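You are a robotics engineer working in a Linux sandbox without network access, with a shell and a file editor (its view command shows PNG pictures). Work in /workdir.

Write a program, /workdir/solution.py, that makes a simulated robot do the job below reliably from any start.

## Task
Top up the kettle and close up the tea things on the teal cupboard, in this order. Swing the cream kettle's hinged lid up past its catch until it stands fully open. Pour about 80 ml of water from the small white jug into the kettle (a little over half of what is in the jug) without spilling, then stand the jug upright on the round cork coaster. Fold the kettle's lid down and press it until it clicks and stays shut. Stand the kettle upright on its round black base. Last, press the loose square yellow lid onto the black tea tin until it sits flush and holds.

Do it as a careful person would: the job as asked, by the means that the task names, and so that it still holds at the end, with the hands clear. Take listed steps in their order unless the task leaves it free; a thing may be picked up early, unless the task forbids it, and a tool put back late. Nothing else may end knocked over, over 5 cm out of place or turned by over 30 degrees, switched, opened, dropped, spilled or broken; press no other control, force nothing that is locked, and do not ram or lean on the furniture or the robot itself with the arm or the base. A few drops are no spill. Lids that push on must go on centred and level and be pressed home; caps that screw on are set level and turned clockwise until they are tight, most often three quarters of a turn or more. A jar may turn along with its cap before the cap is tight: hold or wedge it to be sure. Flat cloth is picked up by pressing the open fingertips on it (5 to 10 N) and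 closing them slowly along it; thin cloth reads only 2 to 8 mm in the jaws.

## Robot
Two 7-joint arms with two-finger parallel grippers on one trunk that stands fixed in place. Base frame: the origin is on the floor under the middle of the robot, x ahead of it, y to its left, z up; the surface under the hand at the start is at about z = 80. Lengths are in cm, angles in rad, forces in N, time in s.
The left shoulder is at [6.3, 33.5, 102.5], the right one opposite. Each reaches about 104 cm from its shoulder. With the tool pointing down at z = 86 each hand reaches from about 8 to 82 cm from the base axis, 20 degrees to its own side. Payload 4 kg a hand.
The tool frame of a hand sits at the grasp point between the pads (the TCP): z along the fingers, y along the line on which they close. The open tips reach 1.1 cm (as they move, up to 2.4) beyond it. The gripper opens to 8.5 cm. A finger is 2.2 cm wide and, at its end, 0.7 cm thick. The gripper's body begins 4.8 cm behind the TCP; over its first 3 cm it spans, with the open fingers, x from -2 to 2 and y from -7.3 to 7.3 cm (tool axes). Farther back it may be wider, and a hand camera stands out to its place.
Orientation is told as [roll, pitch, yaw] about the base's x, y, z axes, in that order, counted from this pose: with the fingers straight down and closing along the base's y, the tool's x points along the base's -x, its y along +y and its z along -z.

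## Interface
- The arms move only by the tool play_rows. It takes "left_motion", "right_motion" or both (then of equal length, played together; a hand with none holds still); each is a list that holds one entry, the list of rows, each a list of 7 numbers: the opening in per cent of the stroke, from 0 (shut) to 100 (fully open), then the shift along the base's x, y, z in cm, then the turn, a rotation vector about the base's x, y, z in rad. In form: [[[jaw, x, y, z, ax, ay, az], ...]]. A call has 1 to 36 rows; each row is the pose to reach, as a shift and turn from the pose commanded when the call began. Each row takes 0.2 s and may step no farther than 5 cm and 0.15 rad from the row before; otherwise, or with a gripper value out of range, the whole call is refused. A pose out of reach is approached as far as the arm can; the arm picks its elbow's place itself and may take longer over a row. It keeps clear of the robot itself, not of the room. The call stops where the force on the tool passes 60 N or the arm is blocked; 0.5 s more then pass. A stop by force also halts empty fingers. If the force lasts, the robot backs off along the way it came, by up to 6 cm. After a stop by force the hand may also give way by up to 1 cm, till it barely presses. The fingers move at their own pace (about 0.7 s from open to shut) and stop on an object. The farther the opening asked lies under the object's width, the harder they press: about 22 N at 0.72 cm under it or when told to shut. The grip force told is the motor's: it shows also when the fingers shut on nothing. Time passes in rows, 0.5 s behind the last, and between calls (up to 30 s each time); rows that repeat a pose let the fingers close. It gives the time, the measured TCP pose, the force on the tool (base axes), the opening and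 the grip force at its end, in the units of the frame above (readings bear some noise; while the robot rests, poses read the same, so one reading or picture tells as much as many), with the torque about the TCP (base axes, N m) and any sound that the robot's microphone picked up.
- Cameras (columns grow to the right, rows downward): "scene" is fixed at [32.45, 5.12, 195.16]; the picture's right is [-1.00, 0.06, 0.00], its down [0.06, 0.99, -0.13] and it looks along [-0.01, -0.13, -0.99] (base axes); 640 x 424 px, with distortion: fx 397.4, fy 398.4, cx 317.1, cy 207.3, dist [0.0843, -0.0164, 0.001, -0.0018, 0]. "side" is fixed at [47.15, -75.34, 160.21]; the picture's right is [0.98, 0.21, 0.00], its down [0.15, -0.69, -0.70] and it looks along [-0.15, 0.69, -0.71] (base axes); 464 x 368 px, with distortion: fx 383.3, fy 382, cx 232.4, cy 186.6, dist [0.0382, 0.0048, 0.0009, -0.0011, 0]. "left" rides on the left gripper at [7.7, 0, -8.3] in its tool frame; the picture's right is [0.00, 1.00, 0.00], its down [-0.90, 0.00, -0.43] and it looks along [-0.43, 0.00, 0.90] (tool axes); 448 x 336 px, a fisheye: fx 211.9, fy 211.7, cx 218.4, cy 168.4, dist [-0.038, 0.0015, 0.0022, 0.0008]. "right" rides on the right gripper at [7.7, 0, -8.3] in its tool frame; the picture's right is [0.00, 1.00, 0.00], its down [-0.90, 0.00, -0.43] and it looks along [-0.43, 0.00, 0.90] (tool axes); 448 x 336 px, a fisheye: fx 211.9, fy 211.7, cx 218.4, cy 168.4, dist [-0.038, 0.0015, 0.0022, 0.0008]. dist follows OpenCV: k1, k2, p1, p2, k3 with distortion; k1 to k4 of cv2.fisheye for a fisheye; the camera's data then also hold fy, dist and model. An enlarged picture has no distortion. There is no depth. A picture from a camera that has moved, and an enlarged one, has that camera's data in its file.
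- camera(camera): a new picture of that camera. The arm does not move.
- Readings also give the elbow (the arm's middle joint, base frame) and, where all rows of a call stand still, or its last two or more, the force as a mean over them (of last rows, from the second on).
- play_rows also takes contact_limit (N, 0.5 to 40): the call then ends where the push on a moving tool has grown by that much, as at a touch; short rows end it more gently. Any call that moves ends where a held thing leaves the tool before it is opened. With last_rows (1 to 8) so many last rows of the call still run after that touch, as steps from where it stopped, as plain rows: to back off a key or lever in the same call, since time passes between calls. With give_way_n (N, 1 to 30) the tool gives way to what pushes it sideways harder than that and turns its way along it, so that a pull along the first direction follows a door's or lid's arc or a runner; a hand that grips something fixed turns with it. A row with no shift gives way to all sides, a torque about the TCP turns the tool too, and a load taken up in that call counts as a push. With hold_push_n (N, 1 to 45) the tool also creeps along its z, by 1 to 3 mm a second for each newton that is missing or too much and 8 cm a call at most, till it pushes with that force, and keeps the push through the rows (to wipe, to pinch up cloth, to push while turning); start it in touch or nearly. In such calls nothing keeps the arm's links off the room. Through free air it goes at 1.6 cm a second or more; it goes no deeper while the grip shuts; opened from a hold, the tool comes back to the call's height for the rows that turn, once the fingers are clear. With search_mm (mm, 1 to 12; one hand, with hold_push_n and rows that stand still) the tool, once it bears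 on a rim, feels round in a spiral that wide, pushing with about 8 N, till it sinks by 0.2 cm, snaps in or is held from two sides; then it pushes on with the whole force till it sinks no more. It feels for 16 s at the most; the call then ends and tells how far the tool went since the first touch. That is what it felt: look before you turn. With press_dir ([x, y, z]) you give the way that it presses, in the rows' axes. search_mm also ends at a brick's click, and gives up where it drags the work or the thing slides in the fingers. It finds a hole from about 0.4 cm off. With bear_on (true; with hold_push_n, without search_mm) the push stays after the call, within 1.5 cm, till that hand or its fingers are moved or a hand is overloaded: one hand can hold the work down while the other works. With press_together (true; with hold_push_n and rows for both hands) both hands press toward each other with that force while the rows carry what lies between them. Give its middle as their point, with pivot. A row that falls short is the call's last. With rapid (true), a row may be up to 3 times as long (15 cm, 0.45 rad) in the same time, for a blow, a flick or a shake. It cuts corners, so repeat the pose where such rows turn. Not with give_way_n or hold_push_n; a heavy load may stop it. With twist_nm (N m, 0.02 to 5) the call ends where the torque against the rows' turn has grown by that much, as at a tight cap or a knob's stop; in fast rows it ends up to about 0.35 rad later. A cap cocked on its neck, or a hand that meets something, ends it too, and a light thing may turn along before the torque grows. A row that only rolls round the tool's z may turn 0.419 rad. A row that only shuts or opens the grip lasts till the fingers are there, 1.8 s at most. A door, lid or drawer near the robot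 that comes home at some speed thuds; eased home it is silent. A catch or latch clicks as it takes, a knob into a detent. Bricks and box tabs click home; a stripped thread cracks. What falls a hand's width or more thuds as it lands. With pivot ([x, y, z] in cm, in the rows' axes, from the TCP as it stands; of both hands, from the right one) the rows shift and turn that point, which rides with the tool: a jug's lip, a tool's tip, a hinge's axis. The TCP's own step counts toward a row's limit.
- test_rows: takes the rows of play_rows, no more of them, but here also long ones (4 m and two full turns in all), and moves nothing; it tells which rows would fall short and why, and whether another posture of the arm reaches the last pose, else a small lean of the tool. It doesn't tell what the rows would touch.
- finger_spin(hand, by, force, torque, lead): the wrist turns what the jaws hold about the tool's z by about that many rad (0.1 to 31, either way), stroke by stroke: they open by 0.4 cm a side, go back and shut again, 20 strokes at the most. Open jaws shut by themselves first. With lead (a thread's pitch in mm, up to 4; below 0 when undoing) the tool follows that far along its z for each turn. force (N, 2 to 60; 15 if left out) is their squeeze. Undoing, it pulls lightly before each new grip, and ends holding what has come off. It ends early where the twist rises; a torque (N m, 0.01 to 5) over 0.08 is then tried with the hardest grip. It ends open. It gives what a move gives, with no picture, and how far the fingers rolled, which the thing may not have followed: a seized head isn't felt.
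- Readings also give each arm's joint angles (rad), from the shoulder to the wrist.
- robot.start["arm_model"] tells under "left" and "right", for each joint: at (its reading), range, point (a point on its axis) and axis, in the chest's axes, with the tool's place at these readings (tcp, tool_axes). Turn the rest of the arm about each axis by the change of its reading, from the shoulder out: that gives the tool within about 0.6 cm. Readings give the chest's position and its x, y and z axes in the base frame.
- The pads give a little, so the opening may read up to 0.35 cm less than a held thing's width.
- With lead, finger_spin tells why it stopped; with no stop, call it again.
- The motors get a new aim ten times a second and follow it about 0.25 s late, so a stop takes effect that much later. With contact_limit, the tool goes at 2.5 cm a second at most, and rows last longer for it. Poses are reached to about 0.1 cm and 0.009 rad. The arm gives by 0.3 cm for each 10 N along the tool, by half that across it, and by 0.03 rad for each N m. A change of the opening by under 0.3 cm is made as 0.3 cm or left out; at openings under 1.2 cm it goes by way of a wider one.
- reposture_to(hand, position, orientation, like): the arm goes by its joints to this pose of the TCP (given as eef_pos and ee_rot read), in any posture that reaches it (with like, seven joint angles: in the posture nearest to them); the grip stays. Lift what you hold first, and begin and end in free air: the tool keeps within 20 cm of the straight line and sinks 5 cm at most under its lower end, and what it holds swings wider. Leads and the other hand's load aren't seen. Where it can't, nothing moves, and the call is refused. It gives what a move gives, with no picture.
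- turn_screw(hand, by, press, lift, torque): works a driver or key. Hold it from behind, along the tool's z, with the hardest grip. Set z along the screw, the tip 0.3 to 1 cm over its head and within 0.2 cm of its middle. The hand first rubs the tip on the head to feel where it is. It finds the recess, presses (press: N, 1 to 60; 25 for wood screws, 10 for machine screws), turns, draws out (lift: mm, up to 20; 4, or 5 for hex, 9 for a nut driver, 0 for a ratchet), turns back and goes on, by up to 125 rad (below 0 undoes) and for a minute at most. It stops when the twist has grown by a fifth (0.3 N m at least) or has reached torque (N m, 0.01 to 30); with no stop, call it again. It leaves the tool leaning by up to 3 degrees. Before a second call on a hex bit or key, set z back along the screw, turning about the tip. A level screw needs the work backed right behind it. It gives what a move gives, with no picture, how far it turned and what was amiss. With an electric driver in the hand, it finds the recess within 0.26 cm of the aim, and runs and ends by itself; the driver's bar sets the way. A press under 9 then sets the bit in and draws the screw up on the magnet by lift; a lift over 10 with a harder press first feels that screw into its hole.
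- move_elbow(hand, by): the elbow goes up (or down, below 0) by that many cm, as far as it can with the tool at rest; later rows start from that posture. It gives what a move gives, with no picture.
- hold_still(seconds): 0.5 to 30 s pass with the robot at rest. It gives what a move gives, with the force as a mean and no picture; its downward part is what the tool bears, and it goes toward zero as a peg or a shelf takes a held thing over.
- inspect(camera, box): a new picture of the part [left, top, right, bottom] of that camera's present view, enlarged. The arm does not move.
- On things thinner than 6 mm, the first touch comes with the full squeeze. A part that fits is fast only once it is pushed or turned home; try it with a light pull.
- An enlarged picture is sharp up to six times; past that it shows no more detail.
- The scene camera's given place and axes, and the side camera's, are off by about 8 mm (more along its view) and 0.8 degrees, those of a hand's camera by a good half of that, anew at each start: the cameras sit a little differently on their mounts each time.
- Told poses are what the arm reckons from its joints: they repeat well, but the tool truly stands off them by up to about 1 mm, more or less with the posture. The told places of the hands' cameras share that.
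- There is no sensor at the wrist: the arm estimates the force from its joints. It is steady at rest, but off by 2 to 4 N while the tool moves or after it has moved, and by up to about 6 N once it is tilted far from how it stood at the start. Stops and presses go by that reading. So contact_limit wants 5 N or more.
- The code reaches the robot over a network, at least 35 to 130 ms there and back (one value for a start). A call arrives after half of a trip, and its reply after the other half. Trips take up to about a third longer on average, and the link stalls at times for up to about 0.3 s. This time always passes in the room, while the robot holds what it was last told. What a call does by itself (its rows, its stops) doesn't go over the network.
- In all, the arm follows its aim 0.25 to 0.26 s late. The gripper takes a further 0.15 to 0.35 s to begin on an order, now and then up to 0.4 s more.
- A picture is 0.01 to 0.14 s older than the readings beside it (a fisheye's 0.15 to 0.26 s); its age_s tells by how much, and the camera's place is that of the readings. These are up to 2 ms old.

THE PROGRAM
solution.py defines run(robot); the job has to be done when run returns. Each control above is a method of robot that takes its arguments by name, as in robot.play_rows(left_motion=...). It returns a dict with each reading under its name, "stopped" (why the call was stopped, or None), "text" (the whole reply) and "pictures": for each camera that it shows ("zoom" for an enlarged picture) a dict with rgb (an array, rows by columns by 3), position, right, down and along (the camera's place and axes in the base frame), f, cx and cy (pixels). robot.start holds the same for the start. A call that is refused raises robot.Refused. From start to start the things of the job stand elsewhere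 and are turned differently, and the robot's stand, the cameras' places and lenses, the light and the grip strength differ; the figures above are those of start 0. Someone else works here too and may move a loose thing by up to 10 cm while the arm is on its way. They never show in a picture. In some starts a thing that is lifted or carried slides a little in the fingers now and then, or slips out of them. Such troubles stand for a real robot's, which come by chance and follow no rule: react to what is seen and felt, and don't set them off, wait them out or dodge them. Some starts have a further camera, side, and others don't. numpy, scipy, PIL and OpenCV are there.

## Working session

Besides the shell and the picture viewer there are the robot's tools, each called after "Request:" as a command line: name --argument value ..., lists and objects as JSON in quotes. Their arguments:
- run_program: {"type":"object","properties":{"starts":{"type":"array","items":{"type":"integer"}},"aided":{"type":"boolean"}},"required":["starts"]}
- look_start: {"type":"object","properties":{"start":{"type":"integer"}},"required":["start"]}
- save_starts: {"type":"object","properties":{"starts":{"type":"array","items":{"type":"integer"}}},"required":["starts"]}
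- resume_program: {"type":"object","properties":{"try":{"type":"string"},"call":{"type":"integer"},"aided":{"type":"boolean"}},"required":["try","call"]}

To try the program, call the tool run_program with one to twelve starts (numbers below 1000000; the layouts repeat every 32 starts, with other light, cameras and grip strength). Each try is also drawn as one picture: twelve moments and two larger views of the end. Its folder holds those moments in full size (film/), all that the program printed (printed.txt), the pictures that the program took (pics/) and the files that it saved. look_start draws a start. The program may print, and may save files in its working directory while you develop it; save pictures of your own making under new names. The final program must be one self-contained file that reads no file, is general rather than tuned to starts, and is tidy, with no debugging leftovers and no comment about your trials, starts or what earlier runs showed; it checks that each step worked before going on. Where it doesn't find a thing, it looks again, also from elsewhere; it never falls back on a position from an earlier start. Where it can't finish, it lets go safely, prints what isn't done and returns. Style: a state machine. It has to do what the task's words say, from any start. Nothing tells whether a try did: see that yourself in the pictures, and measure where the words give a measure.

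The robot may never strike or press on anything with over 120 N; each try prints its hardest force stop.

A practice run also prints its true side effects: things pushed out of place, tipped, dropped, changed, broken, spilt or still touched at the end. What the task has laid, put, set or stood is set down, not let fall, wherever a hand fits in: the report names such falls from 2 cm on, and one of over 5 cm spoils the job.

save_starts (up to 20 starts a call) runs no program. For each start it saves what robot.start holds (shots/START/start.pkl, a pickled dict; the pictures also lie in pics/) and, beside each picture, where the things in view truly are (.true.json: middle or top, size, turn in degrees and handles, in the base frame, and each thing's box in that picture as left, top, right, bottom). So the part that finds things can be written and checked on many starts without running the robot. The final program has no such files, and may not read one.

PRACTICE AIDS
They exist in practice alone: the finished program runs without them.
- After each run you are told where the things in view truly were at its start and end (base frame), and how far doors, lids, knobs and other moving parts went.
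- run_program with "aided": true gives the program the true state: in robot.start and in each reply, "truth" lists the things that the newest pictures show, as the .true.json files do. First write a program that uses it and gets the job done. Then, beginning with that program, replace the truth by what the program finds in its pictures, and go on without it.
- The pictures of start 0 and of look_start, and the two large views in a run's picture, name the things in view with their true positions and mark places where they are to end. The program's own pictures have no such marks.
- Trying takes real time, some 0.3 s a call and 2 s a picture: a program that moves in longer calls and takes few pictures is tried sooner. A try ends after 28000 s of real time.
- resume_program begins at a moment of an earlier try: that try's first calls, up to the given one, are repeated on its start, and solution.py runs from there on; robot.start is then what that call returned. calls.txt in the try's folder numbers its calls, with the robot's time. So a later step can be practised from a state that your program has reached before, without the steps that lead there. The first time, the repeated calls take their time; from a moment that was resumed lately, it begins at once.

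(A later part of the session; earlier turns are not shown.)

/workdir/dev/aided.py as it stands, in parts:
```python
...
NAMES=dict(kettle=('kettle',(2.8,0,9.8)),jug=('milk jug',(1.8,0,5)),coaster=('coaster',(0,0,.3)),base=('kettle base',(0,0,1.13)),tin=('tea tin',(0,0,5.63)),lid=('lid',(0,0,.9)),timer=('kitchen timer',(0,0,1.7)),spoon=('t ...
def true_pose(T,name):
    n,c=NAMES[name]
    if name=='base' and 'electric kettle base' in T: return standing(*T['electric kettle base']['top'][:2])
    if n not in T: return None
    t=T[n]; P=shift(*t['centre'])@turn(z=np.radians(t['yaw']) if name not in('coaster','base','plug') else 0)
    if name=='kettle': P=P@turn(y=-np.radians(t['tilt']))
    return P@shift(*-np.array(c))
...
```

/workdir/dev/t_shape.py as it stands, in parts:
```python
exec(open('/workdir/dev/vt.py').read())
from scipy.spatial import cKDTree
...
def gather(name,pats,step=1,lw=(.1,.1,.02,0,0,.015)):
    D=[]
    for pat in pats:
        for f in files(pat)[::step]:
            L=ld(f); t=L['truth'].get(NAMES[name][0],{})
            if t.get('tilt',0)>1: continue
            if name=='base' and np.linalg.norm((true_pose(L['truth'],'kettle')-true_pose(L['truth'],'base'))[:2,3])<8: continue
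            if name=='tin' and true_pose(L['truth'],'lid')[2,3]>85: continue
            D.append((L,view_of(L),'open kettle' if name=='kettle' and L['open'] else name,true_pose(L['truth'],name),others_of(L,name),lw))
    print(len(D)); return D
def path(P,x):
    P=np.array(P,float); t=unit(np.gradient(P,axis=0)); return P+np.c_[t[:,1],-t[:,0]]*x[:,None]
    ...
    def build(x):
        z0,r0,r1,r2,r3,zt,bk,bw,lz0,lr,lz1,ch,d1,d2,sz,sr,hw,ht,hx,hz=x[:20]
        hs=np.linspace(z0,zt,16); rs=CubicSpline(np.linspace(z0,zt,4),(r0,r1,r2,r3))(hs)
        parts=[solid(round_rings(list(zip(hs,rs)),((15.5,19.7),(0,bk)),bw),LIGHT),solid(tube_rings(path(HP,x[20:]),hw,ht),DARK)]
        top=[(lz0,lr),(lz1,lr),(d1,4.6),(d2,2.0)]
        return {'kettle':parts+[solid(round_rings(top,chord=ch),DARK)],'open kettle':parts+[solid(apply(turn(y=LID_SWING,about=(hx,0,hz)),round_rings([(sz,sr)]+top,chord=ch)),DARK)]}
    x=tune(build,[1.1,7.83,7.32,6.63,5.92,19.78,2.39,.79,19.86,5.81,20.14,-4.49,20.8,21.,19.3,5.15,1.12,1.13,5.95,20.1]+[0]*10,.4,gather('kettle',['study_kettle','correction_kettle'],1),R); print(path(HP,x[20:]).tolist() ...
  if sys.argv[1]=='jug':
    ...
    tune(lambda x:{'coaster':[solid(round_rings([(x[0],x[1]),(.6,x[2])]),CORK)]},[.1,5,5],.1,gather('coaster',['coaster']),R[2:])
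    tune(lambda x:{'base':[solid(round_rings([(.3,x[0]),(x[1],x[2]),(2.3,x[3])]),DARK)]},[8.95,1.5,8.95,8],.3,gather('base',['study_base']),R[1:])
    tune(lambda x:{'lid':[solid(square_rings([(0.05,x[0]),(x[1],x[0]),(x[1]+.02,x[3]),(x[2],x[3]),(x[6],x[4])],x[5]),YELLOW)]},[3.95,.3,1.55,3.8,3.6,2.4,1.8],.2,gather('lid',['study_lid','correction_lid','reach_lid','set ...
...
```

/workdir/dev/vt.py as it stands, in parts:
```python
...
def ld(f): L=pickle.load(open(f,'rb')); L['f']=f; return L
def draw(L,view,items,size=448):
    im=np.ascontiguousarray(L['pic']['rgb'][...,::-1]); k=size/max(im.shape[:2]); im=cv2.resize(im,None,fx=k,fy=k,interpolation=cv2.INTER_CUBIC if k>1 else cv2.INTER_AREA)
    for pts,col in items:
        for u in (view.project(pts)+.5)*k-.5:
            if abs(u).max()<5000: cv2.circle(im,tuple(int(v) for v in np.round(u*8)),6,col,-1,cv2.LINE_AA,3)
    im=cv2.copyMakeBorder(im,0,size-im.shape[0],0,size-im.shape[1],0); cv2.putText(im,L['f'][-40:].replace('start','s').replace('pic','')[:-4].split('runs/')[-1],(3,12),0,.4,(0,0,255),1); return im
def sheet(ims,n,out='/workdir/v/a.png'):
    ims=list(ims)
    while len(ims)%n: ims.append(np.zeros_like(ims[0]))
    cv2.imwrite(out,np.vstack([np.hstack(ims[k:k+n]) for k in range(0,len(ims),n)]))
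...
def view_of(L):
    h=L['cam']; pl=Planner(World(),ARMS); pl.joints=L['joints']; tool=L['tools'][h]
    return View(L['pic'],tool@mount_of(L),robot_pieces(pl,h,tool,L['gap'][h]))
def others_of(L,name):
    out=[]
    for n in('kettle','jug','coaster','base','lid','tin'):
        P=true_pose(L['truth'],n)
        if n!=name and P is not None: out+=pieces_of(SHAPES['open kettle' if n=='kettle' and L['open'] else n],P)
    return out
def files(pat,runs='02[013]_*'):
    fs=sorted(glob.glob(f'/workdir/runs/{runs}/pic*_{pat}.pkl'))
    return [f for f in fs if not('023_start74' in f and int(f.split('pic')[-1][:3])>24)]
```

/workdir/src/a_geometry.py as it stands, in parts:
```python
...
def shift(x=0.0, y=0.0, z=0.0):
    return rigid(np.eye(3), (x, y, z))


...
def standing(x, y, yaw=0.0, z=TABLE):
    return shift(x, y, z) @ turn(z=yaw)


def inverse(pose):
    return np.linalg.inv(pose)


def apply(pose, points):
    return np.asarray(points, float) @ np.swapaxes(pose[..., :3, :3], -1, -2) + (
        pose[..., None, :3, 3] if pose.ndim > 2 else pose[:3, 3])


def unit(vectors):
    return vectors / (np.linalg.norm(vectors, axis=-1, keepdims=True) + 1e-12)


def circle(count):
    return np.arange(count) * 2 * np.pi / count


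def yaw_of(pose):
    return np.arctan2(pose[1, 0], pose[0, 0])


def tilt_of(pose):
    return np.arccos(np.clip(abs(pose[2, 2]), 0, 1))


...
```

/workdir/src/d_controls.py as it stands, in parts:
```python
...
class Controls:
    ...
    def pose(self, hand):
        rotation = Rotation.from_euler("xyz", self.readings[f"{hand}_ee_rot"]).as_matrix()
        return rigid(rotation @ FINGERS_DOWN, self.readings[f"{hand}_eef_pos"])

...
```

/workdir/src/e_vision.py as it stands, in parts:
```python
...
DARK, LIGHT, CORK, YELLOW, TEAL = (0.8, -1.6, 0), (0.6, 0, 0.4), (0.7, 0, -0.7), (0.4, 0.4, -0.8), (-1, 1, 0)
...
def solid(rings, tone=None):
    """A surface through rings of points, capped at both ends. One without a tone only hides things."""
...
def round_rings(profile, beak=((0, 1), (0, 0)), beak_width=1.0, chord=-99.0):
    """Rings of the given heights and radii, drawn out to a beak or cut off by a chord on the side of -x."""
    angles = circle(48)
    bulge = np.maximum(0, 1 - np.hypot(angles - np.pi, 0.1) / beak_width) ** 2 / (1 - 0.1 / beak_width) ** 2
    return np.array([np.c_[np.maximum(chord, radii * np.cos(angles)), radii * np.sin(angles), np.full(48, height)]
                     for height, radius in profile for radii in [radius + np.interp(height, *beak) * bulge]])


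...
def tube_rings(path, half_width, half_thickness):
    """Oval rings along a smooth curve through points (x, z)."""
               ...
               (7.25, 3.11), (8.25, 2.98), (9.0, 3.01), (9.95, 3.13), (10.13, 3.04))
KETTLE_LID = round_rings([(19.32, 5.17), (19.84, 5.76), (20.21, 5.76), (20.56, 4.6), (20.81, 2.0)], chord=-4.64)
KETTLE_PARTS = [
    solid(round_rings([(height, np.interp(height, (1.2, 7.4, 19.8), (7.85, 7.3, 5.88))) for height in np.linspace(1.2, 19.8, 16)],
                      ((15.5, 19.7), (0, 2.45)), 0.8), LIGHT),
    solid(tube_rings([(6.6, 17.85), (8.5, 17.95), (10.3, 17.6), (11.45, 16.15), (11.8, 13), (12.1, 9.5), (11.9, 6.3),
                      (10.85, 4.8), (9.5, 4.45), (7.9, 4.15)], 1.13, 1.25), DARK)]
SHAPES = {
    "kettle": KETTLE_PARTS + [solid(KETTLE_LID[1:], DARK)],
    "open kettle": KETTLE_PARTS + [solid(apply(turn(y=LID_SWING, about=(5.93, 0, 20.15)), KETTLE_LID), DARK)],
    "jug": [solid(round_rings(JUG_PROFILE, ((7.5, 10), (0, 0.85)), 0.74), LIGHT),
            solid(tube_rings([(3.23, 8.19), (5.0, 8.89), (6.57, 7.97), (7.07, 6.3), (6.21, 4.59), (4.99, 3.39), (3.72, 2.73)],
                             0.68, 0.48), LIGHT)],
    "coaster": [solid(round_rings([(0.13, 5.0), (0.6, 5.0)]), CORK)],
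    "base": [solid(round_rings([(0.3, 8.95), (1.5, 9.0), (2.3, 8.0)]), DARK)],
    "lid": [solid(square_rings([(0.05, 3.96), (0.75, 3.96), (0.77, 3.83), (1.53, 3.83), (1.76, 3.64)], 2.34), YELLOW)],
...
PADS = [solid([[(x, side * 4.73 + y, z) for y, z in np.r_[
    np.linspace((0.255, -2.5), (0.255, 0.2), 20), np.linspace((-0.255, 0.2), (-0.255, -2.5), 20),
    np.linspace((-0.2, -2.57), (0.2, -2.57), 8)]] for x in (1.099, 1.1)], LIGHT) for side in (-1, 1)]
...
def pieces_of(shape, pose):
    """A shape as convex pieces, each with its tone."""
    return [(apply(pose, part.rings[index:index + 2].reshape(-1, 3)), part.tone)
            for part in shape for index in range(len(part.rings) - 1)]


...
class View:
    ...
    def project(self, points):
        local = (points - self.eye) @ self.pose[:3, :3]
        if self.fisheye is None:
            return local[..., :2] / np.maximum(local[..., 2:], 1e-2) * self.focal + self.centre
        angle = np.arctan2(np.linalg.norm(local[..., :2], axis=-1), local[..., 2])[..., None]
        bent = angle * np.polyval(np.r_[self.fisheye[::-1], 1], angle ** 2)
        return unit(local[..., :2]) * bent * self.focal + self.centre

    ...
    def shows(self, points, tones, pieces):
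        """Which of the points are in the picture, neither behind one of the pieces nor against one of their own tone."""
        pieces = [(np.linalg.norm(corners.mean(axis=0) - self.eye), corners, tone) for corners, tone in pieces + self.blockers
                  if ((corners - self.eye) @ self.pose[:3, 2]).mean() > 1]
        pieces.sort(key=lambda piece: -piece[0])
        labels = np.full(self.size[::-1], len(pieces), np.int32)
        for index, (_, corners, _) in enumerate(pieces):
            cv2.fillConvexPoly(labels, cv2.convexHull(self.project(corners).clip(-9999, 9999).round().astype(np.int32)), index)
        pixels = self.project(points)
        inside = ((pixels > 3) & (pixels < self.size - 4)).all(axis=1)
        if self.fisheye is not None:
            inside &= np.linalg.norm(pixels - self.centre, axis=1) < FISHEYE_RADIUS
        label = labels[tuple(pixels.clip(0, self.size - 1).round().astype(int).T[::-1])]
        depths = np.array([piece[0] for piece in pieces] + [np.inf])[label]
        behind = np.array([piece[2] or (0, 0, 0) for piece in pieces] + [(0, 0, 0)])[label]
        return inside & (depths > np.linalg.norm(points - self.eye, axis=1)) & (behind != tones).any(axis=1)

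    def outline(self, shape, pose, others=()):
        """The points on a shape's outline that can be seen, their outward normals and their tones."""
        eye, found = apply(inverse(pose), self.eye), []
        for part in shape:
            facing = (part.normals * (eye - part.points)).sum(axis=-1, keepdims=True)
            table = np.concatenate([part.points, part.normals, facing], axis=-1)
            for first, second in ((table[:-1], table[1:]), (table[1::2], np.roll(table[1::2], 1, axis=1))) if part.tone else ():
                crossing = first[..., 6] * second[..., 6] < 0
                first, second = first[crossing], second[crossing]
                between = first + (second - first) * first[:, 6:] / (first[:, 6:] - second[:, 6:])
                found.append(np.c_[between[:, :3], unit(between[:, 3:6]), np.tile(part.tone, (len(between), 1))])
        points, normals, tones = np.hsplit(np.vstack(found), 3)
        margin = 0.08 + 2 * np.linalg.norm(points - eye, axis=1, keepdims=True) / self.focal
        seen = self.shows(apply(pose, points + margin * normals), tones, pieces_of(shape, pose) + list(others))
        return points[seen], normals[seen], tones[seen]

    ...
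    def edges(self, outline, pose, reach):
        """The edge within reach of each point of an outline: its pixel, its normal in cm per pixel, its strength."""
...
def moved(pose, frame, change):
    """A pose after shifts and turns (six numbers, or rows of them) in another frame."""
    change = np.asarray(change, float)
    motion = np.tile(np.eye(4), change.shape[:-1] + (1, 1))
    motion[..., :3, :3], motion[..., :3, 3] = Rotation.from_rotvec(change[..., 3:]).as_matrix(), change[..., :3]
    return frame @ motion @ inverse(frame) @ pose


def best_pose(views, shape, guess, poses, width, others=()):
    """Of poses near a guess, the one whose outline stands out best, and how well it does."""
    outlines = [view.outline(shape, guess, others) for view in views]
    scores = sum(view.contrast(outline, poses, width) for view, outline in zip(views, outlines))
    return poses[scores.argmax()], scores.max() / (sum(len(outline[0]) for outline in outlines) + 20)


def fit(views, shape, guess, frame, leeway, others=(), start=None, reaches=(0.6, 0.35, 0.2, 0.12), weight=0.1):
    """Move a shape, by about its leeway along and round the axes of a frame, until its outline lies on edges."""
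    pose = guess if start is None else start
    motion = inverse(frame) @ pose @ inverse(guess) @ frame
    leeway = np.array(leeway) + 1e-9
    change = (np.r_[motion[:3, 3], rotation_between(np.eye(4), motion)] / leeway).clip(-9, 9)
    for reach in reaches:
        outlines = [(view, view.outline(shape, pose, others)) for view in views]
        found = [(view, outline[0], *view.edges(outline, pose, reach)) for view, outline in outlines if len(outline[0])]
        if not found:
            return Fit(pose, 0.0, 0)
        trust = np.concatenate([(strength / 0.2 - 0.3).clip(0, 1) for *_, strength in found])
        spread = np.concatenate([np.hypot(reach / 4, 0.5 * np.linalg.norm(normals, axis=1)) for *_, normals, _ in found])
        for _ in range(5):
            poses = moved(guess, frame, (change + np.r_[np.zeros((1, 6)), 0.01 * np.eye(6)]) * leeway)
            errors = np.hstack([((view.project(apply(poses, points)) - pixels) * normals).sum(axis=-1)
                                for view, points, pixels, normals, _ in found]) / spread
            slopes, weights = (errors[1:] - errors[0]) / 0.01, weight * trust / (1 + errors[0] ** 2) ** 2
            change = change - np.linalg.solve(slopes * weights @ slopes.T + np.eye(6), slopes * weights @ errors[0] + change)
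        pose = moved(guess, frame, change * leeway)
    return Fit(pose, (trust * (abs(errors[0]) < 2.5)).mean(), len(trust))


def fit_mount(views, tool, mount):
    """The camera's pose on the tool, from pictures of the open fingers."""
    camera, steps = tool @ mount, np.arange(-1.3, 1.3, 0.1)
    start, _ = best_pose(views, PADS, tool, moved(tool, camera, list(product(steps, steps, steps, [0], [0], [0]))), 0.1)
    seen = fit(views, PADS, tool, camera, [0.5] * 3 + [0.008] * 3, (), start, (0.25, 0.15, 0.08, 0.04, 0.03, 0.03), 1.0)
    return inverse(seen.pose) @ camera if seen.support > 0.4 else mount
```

View /workdir/v/a.png

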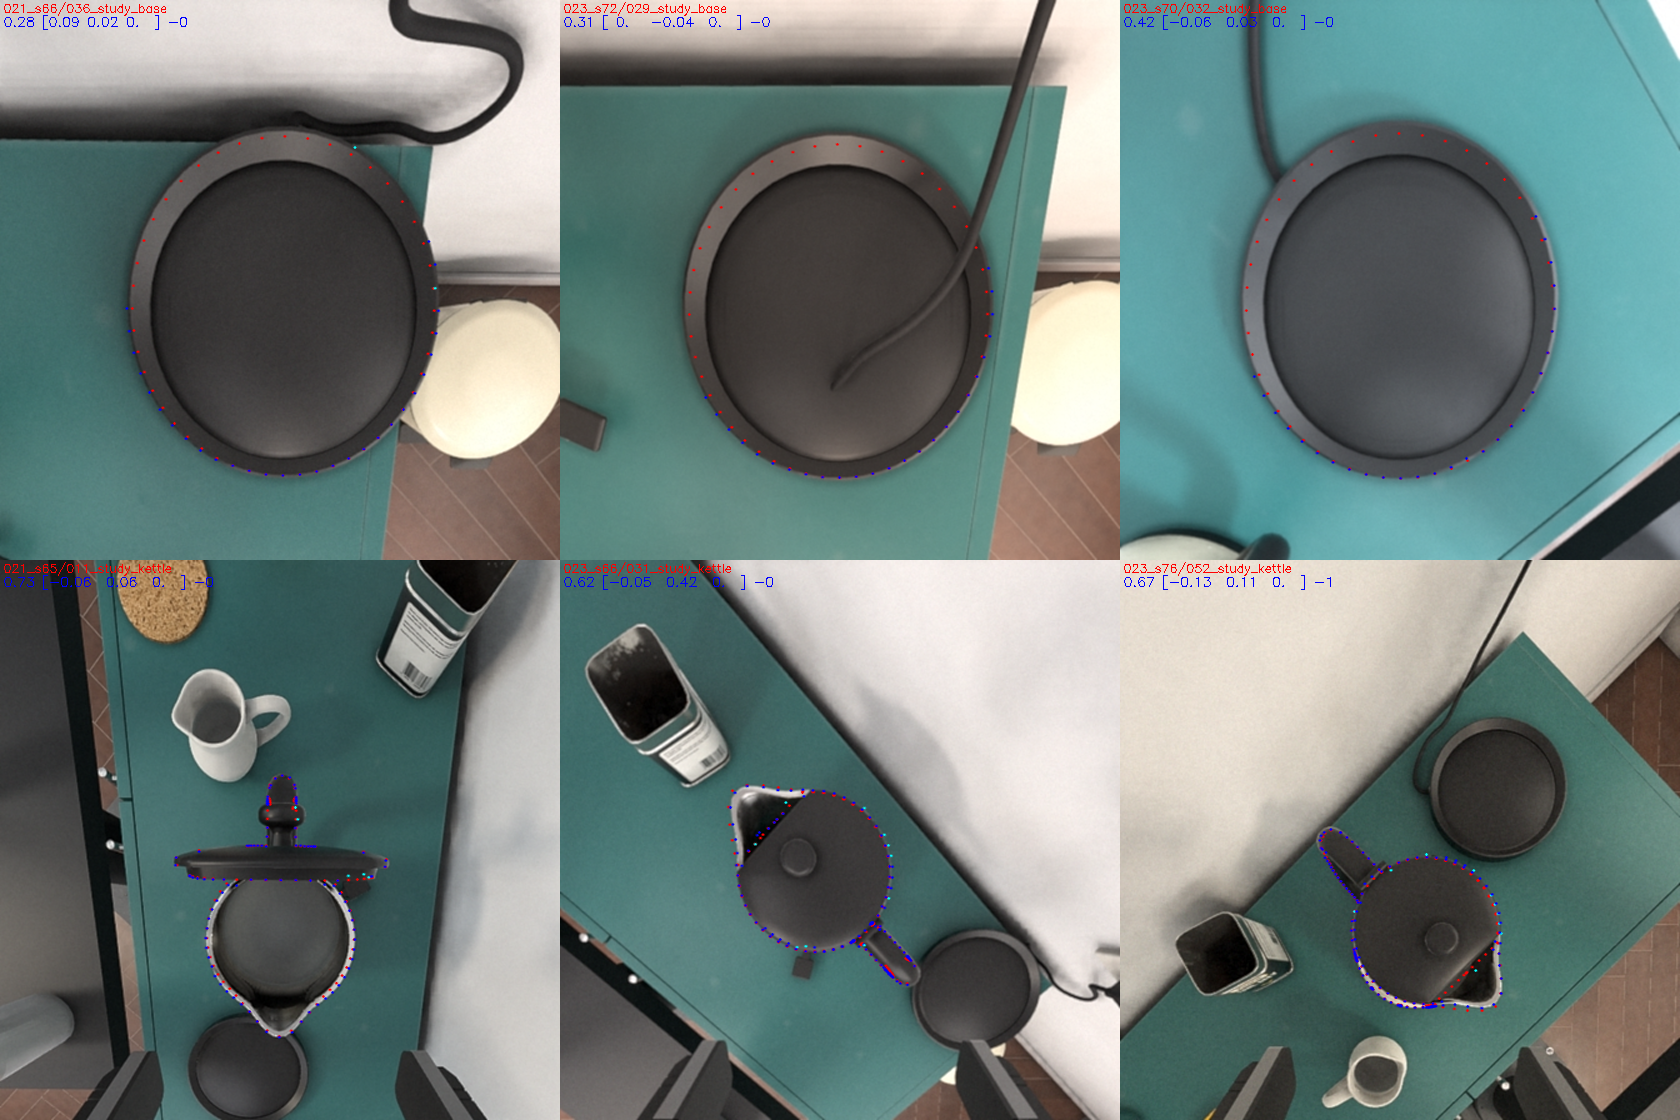

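```bash
cd /workdir; python - <<'E'
s=open('/workdir/dev/t_shape.py').read()
s=s.replace("[(.3,x[0]),(x[1],x[2]),(2.3,x[3])]),DARK)]},[8.95,1.5,8.95,8]","[(.3,x[0]),(x[1],x[2]),(2.3,x[3])]),DARK)]},[9.1,1.5,9.1,8.95]").replace("gather('base',['study_base'])","gather('base',['base'])").replace("<8: continue","<0: continue")
open('/workdir/dev/t_shape.py','w').write(s)
exec(open('/workdir/dev/vt.py').read())
for f in files('study_kettle'):
    L=ld(f); K=true_pose(L['truth'],'kettle'); B=true_pose(L['truth'],'base')
    if 81<K[2,3]<81.8 and tilt_of(K)<.01: print(apply(inverse(K),B[:3,3]),end=' ')
print(L['truth']['kettle'])
E=[]
for f in files('study_kettle'):
    L=ld(f); K=true_pose(L['truth'],'kettle')
    if tilt_of(K)>0: continue
    F=fit([view_of(L)],SHAPES['open kettle' if L['open'] else 'kettle'],K,shift(*K[:3,3]),(1,1,0,0,0,.2),others_of(L,'kettle')); E.append([L['open'],*apply(inverse(K),F.pose[:3,3])[:2],F.support])
E=np.array(E)
for o in (0,1): print(o,E[E[:,0]==o].mean(0),E[E[:,0]==o].std(0))
E
python dev/t_shape.py rest | sed -n 10,19p
```

```text
[-0.1  0.  -1.6] [-0.1 -0.1 -1.6] [-0.11  0.05 -1.6 ] [ 0.07  0.07 -1.6 ] [ 0.01 -0.02 -1.6 ] [-0.11  0.05 -1.6 ] [-0.25  0.09 -1.6 ] [-0.1  0.  -1.6] [-0.1  0.1 -1.6] {'name': 'kettle', 'centre': [51.6, -38.1, 91.4], 'size': [21.9, 15.6, 19.6], 'yaw': -90.0, 'tilt': 0, 'foot_top_z': [81.6, 101.2], 'handles': [[51.5, -47.5, 92.9]]}
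0 [ 0.   -0.19  0.01  0.58] [0.   0.1  0.1  0.07]
1 [ 1.   -0.03  0.01  0.7 ] [0.   0.07 0.06 0.06]
32
0.4 0 0.337 [9.07 1.5  9.07 8.96]
0.3 0 0.393 [9.05 1.51 9.07 8.96]
0.25 1 0.528 [9.04 1.51 9.06 8.97]
0.2 1 0.536 [9.04 1.52 9.06 8.97]
0.15 1 0.543 [9.03 1.52 9.06 8.98]
0.15 1 0.538 [9.03 1.52 9.06 8.98]
0.15 1 0.531 [9.02 1.51 9.06 8.99]
0.15 1 0.527 [9.02 1.5  9.05 9.  ]
0.15 1 0.533 [9.02 1.49 9.05 9.  ]
```

```bash
cd /workdir; python - <<'E'
s=open('/workdir/src/e_vision.py').read()
s=s.replace("[(0.3, 8.95), (1.5, 9.0), (2.3, 8.0)]","[(0.3, 9.03), (2.3, 9.03)]").replace("chord=-4.64","chord=-4.4")
s=s.replace('''                      ((15.5, 19.7), (0, 2.45)), 0.8), LIGHT),
''','''                      ((15.5, 19.7), (0, 2.45)), 0.8), LIGHT),
    solid(round_rings([(19.6, 5.4), (19.62, 5.4)], ((0, 1), (1.8, 1.8)), 0.8), DARK),
''')
s=s.replace("depths = np.array([piece[0] for piece in pieces] + [np.inf])[label]","depths = np.array([depth + (1.5 if tone else 0) for depth, _, tone in pieces] + [np.inf])[label]")
open('/workdir/src/e_vision.py','w').write(s)
s=open('/workdir/dev/t_shape.py').read()
s=s.replace(",solid(tube_rings(path(HP,x[20:]),hw,ht),DARK)]",",solid(round_rings([(x[30],x[31]),(x[30]+.02,x[31])],((0,1),(x[32],x[32])),x[33]),DARK),solid(tube_rings(path(HP,x[20:30]),hw,ht),DARK)]").replace("+[0]*10,.4,","+[0]*10+[19.6,5.4,1.8,.8],.4,").replace("print(path(HP,x[20:])","print(path(HP,x[20:30])").replace("-4.49,20.8","-4.3,20.8")
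open('/workdir/dev/t_shape.py','w').write(s)
E
python dev/t_shape.py kettle | tail -2;  SEED=4 python dev/t_over.py 3 560 study_base:6
```

```text
  0.86]
[[6.6, 17.886799330339358], [8.497216657190286, 17.964744324410294], [10.327966170683268, 17.57594173839896], [11.451437910571721, 16.14942567168399], [11.81974121705781, 12.983857422423087], [12.067645096372607, 9.501975446322797], [11.884494438294357, 6.304199422961945], [10.838064627603487, 4.782580496528684], [9.50353934149579, 4.478763951025265], [7.911191913693318, 4.140309793635641]]
none /workdir/runs/021_start74/pic037_study_base.pkl
```

View /workdir/v/a.png

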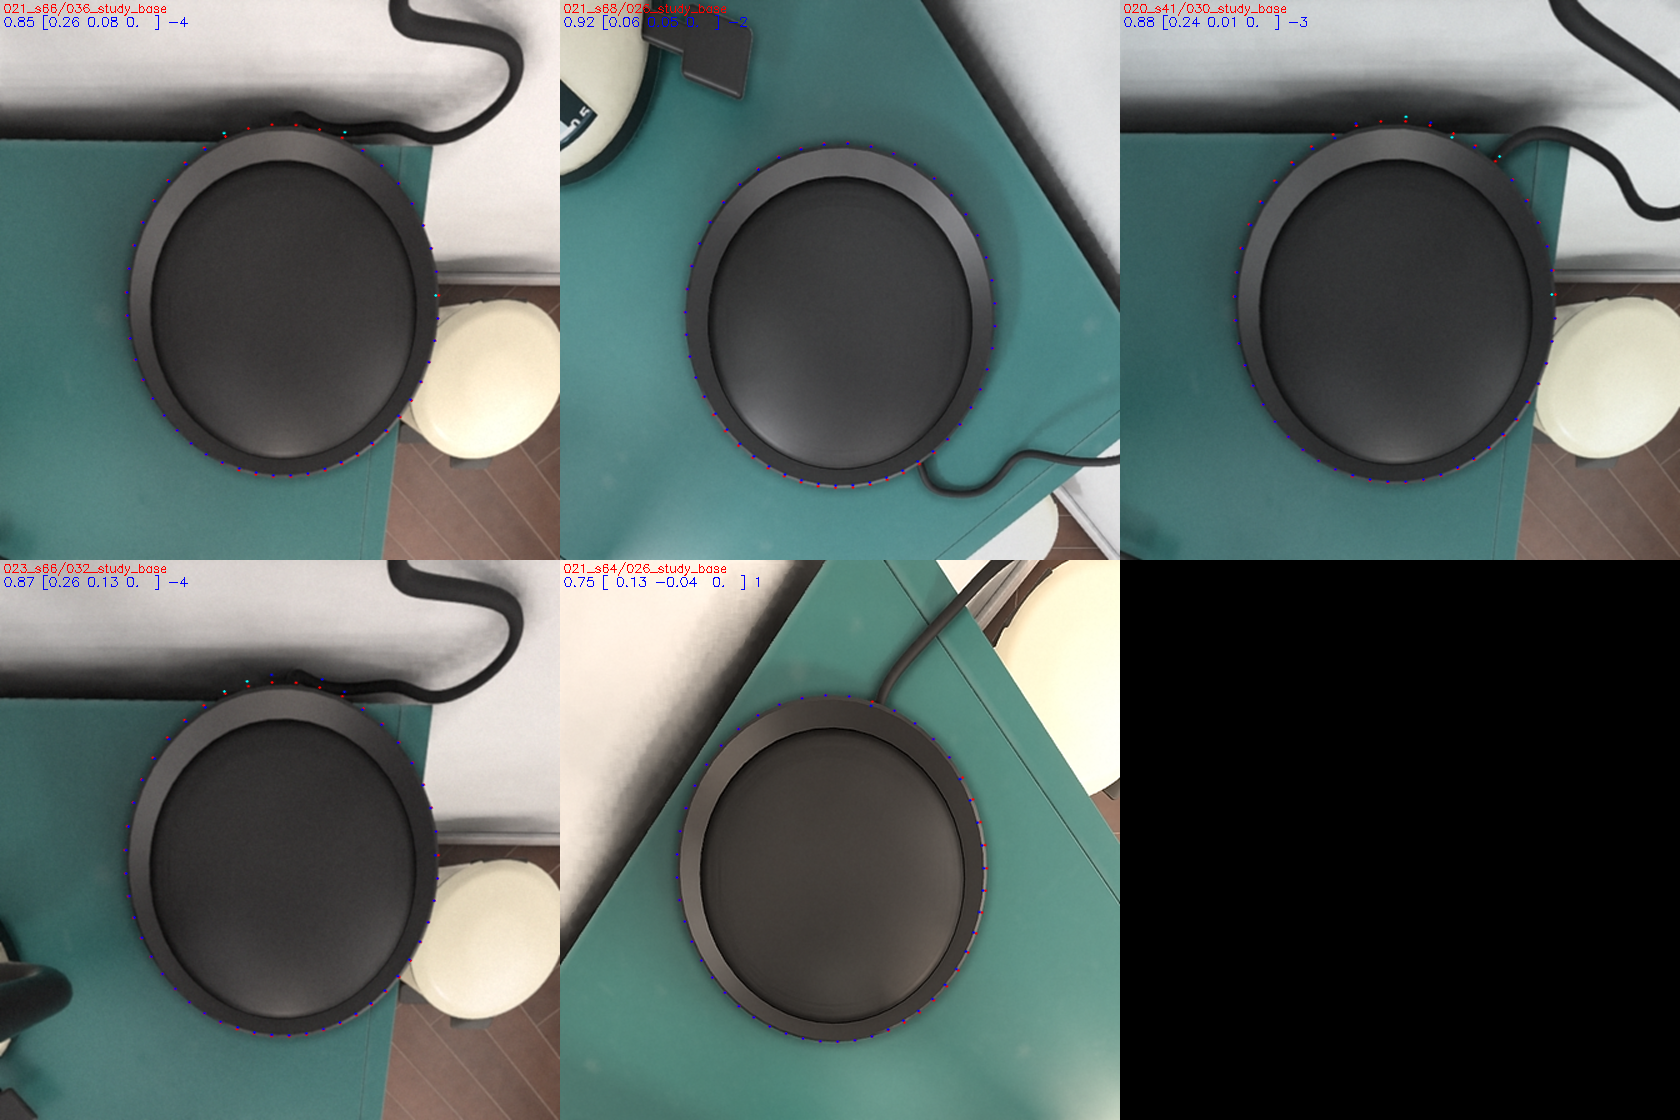

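```bash
cd /workdir; python dev/t_shape.py kettle | tail -3 | head -2; python - <<'E'
s=open('/workdir/src/e_vision.py').read()
s=s.replace("[(0.3, 9.03), (2.3, 9.03)]","[(0.3, 9.05), (2.3, 8.93)]")
s=s.replace('''def fit_mount(''','''def grid(*spans):
    """All combinations of six changes, each given as its extent to either side and its step."""
    return np.array(list(product(*(np.arange(-round(extent / step), round(extent / step) + 0.5) * step for extent, step in spans))))


STILL = (0, 1)


def locate(views, shape, guess, others, loose=False):
    """Fit a thing that stands near a guess. A loose one may also be higher, lower or tilted."""
    frame = shift(*guess[:3, 3])
    poses = moved(guess, frame, grid((2.4, 0.4), (2.4, 0.4), STILL, STILL, STILL, (0.3, 0.1)))
    start, _ = best_pose(views, shape, guess, poses, 0.4, others)
    return fit(views, shape, guess, frame, (2, 2, 0.4, 0.06, 0.06, 0.3) if loose else (2, 2, 0, 0, 0, 0.3), others, start)


def locate_held(views, shape, guess, tool, swivel):
    """Fit a thing that may have slid along the pads, and swivelled between them by about that angle."""
    poses = moved(guess, tool, grid((1.2, 0.3), STILL, (1.2, 0.3), STILL, (2 * swivel, 0.05), STILL))
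    start, _ = best_pose(views, shape, guess, poses, 0.3)
    return fit(views, shape, guess, tool, (0.5, 0.15, 0.5, 0.05, swivel, 0.05), start=start, reaches=(0.5, 0.4, 0.3, 0.2, 0.12))


def fit_mount(''')
s=s.replace('''    camera, steps = tool @ mount, np.arange(-1.3, 1.3, 0.1)
    start, _ = best_pose(views, PADS, tool, moved(tool, camera, list(product(steps, steps, steps, [0], [0], [0]))), 0.1)
''','''    camera = tool @ mount
    start, _ = best_pose(views, PADS, tool, moved(tool, camera, grid(*[(1.3, 0.1)] * 3, *[STILL] * 3)), 0.1)
''')
open('/workdir/src/e_vision.py','w').write(s)
E
cat > dev/t_meas.py <<'E'
exec(open('/workdir/dev/vt.py').read())
rng=np.random.default_rng(0); ims=[]
for pat in sys.argv[1:]:
    name=pat.split('_')[-1]; R=[]; N=[]; t0=time.time()
    for f in files(pat,os.environ.get('RUNS','02[013]_*')):
        L=ld(f); v=view_of(L); P=true_pose(L['truth'],name); S=SHAPES['open kettle' if name=='kettle' and L['open'] else name]; O=others_of(L,name); c=NAMES[name][1]
        if name=='tin' and true_pose(L['truth'],'lid')[2,3]<90.6 and true_pose(L['truth'],'lid')[2,3]>85: continue
        if 'held' in pat:
            G=L['guess']; F=locate_held([v],S,G,L['tools'][L['cam']],.2 if name=='kettle' else .08); O=[]
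        else:
            G=shift(*rng.normal(0,.6,2))@standing(*P[:2,3],yaw_of(P)+rng.normal(0,.08),P[2,3]); loose=P[2,3]>81
            F=locate([v],S,G,O,loose)
            for _ in range(2): N.append(locate([v],S,shift(*rng.uniform(4,10)*unit(rng.normal(size=2)))@G,O,loose).support)
        e=apply(F.pose,c)-apply(P,c); a=np.degrees(yaw_of(inverse(P)@F.pose)) if name not in('base','coaster') else 0; tt=L['truth'].get(NAMES[name][0],{}).get('tilt',0); dt=np.degrees(tilt_of(F.pose))-tt
        R.append([np.linalg.norm(e[:2]),abs(e[2]),abs(a),abs(dt),F.support,F.count])
        if R[-1][0]>float(os.environ.get('TH',.45)) or abs(e[2])>.6 or abs(a)>4 or abs(dt)>4 or F.support<.4:
            im=draw(L,v,[(apply(F.pose,v.outline(S,F.pose,O)[0]),(0,0,255))],360); cv2.putText(im,'%.2f %s y%.0f t%.0f/%.0f'%(F.support,e,a,dt,tt),(3,26),0,.42,(255,0,0),1); ims.append(im)
    R=np.array(R); print('%-18s n%3d'%(pat,len(R)),'xy,z,yaw,tilt med',np.median(R[:,:4],0),'p90',np.percentile(R[:,:4],90,0),'max',R[:,:4].max(0),'sup',np.percentile(R[:,4],[0,10,50]),'cnt',R[:,5].min(),'neg',np.percentile(N,[50,90,100]) if N else '','%.2fs'%((time.time()-t0)/(len(R)+len(N))))
print(len(ims))
if ims: sheet(ims[:20],5)
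E
export OMP_NUM_THREADS=1; python dev/t_meas.py study_kettle correction_kettle held_kettle
```

```text
0.15 1 0.454 [ 1.2   7.85  7.29  6.57  5.88 19.81  2.44  0.8  19.87  5.76 20.21 -4.49 20.56 20.82 19.31  5.11  1.13  1.25  5.92 20.15  0.11  0.04  0.14  0.16  0.18  0.13  0.02  0.1  -0.02 -0.06 19.57  5.52  1.8
  0.86]
study_kettle       n100 xy,z,yaw,tilt med [0.24 0.   0.37 0.  ] p90 [0.45 0.06 1.57 0.93] max [1.24 0.19 7.58 6.55] sup [0.23 0.5  0.6 ] cnt 124.0 neg [0.11 0.19 0.66] 0.04s
correction_kettle  n 42 xy,z,yaw,tilt med [0.19 0.   0.56 0.  ] p90 [0.65 0.   2.6  0.06] max [1.02 0.21 7.92 7.47] sup [0.3  0.48 0.69] cnt 43.0 neg [0.12 0.24 0.63] 0.04s
held_kettle        n 43 xy,z,yaw,tilt med [0.17 0.21 0.31 0.63] p90 [0.33 0.33 0.7  1.34] max [1.22 0.58 1.46 6.  ] sup [0.34 0.41 0.61] cnt 33.0 neg  0.04s
24
```

View /workdir/v/a.png

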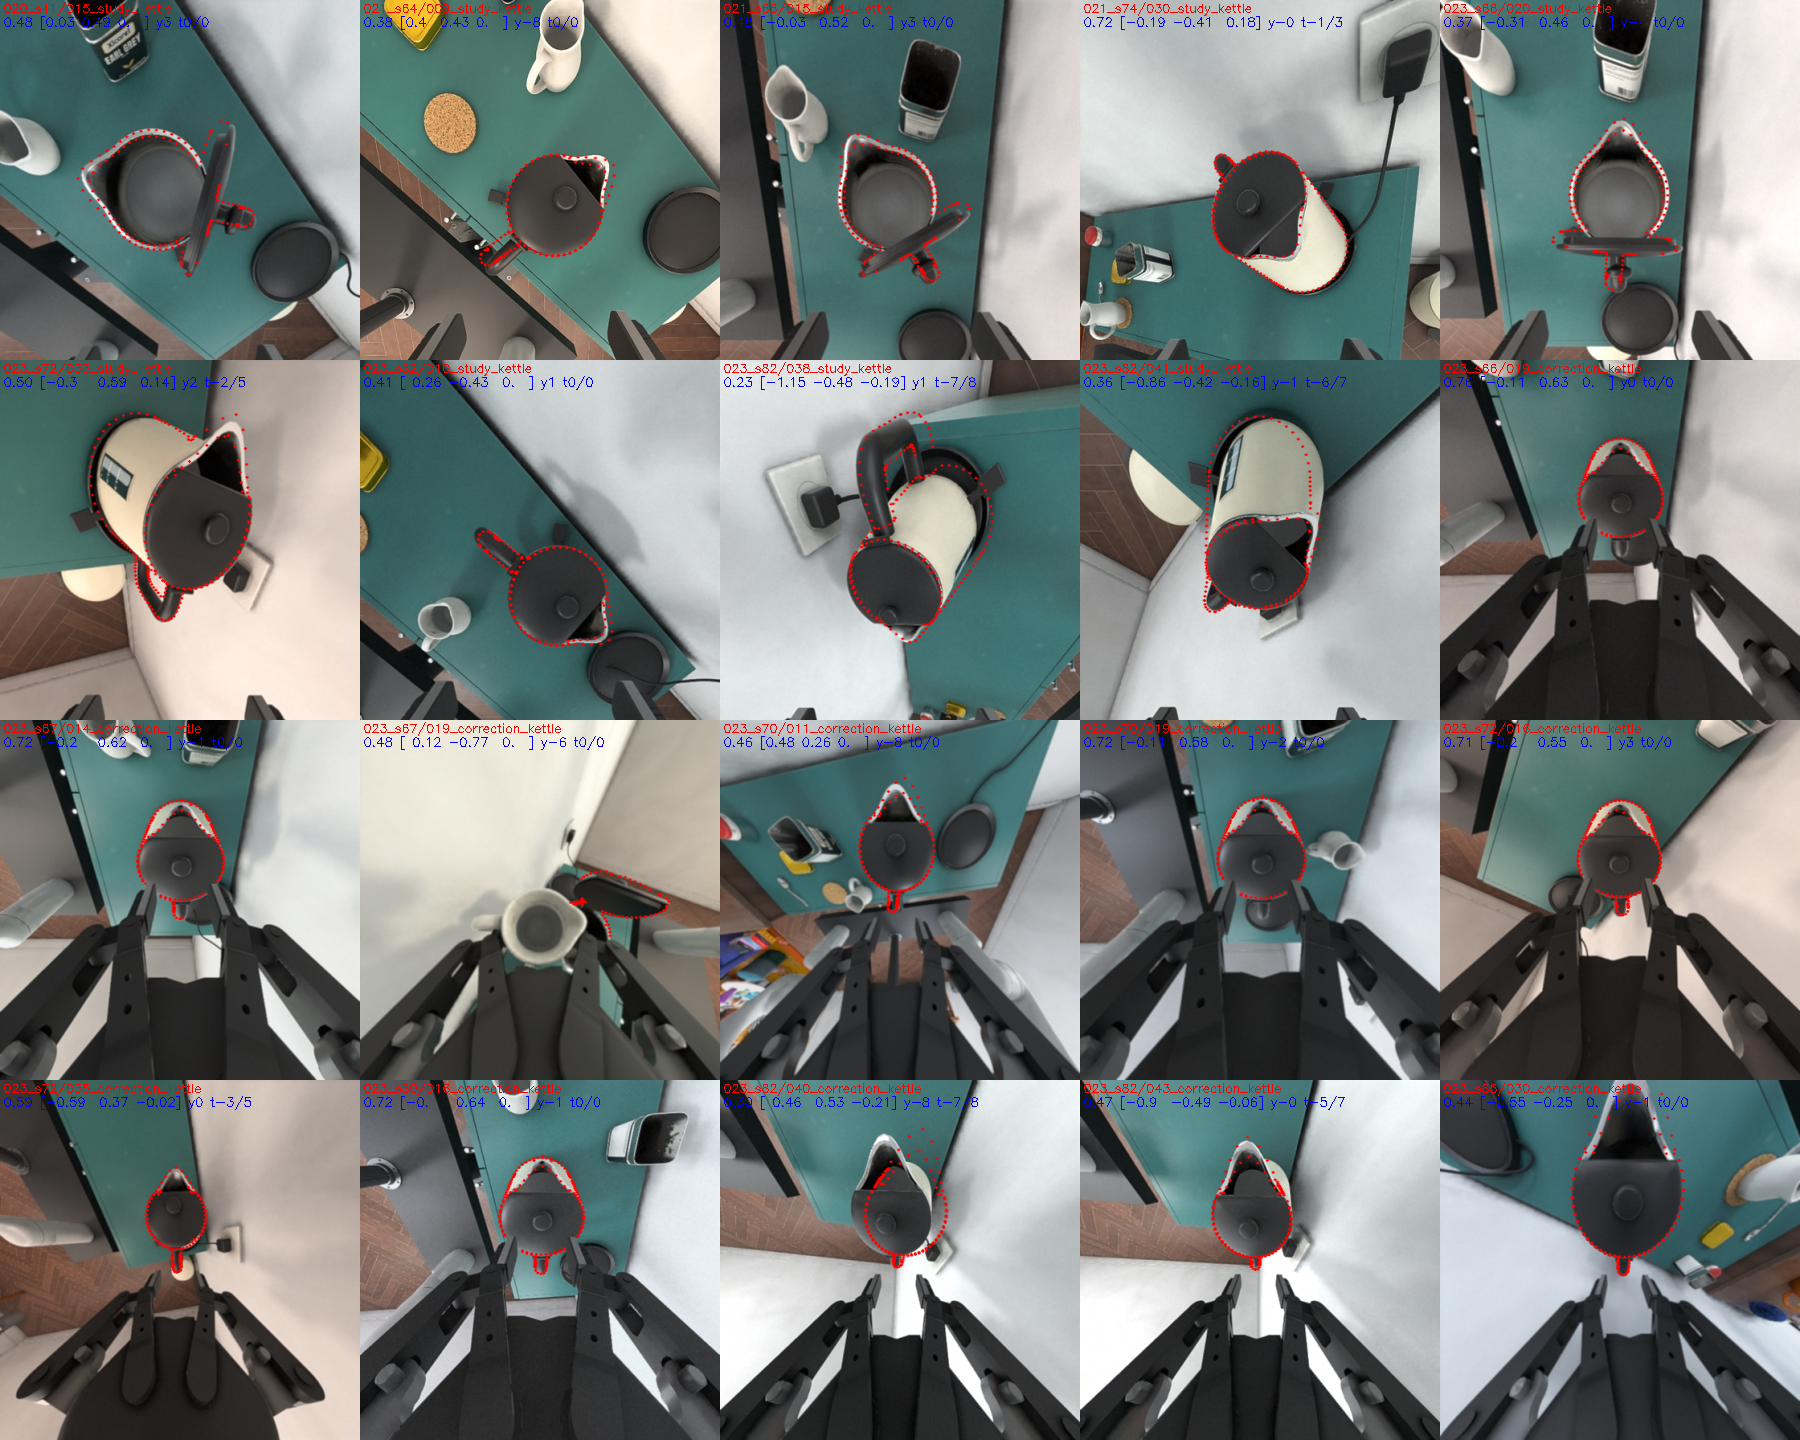

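```bash
cd /workdir; python - <<'E'
s=open('/workdir/src/e_vision.py').read()
s=s.replace('''        seen = self.shows(apply(pose, points + margin * normals), tones, pieces_of(shape, pose) + list(others))
''','''        seen = np.flatnonzero(self.shows(apply(pose, points + margin * normals), tones, pieces_of(shape, pose) + list(others)))
        cells = np.c_[unit(points - eye) * np.linalg.norm(points.mean(axis=0) - eye) / spacing, tones][seen].round()
        seen = seen[np.unique(cells, axis=0, return_index=True)[1]]
''').replace("def outline(self, shape, pose, others=()):","def outline(self, shape, pose, others=(), spacing=0.5):")
s=s.replace("np.hypot(reach / 4,","np.hypot(reach / 2.5,").replace("(abs(errors[0]) < 2.5)","(abs(errors[0]) < 2)")
s=s.replace("[(19.6, 5.4), (19.62, 5.4)], ((0, 1), (1.8, 1.8)), 0.8)","[(19.55, 5.52), (19.57, 5.52)], ((0, 1), (1.8, 1.8)), 0.86)")
s=s.replace("def outline(self, shape, pose, others=(), spacing=0.5):","def outline(self, shape, pose, others=()):").replace("/ spacing, tones]","/ (0.06 * np.ptp(points, axis=0).max() ** 0.6), tones]")
open('/workdir/src/e_vision.py','w').write(s)
E
cat > dev/t_one.py <<'E'
exec(open('/workdir/dev/vt.py').read())
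ims=[]
for a in sys.argv[2:]:
    r,n=a.split('/'); f=glob.glob(f'/workdir/runs/{r.replace("_s","_start")}/pic{n}*')[0]; L=ld(f); name=f[:-4].split('_')[-1]; v=view_of(L); P=true_pose(L['truth'],name); S=SHAPES['open kettle' if name=='kettle' and L['open'] else name]
    o=v.outline(S,P,others_of(L,name)); uv=v.project(apply(P,o[0])); lo=(uv.min(0)-15).clip(0); sz=(uv.max(0)+15-lo).max(); K=int(sys.argv[1]); k=K/sz
    im=cv2.warpAffine(L['pic']['rgb'][...,::-1].copy(),np.array([[k,0,-lo[0]*k],[0,k,-lo[1]*k]]),(K,K),flags=cv2.INTER_CUBIC); im=(255*(im/255.)**.7).astype(np.uint8)
    px,_,st=v.edges(o,P,.5)
    for u,e,t,tn in zip(uv,px,st,o[2]):
        a=tuple(int(x) for x in (u-lo)*k); b=tuple(int(x) for x in (e-lo)*k)
        cv2.circle(im,a,2,(0,0,255) if tuple(tn)==DARK else (255,0,0),-1)
        if t>.12: cv2.line(im,a,b,(0,255,255),1)
    ims.append(im)
sheet(ims,3)
E
python dev/t_one.py 600 023_s66/019 023_s70/011 023_s82/010 023_s66/020 023_s85/030 023_s67/031
```

```text
(no output)
```

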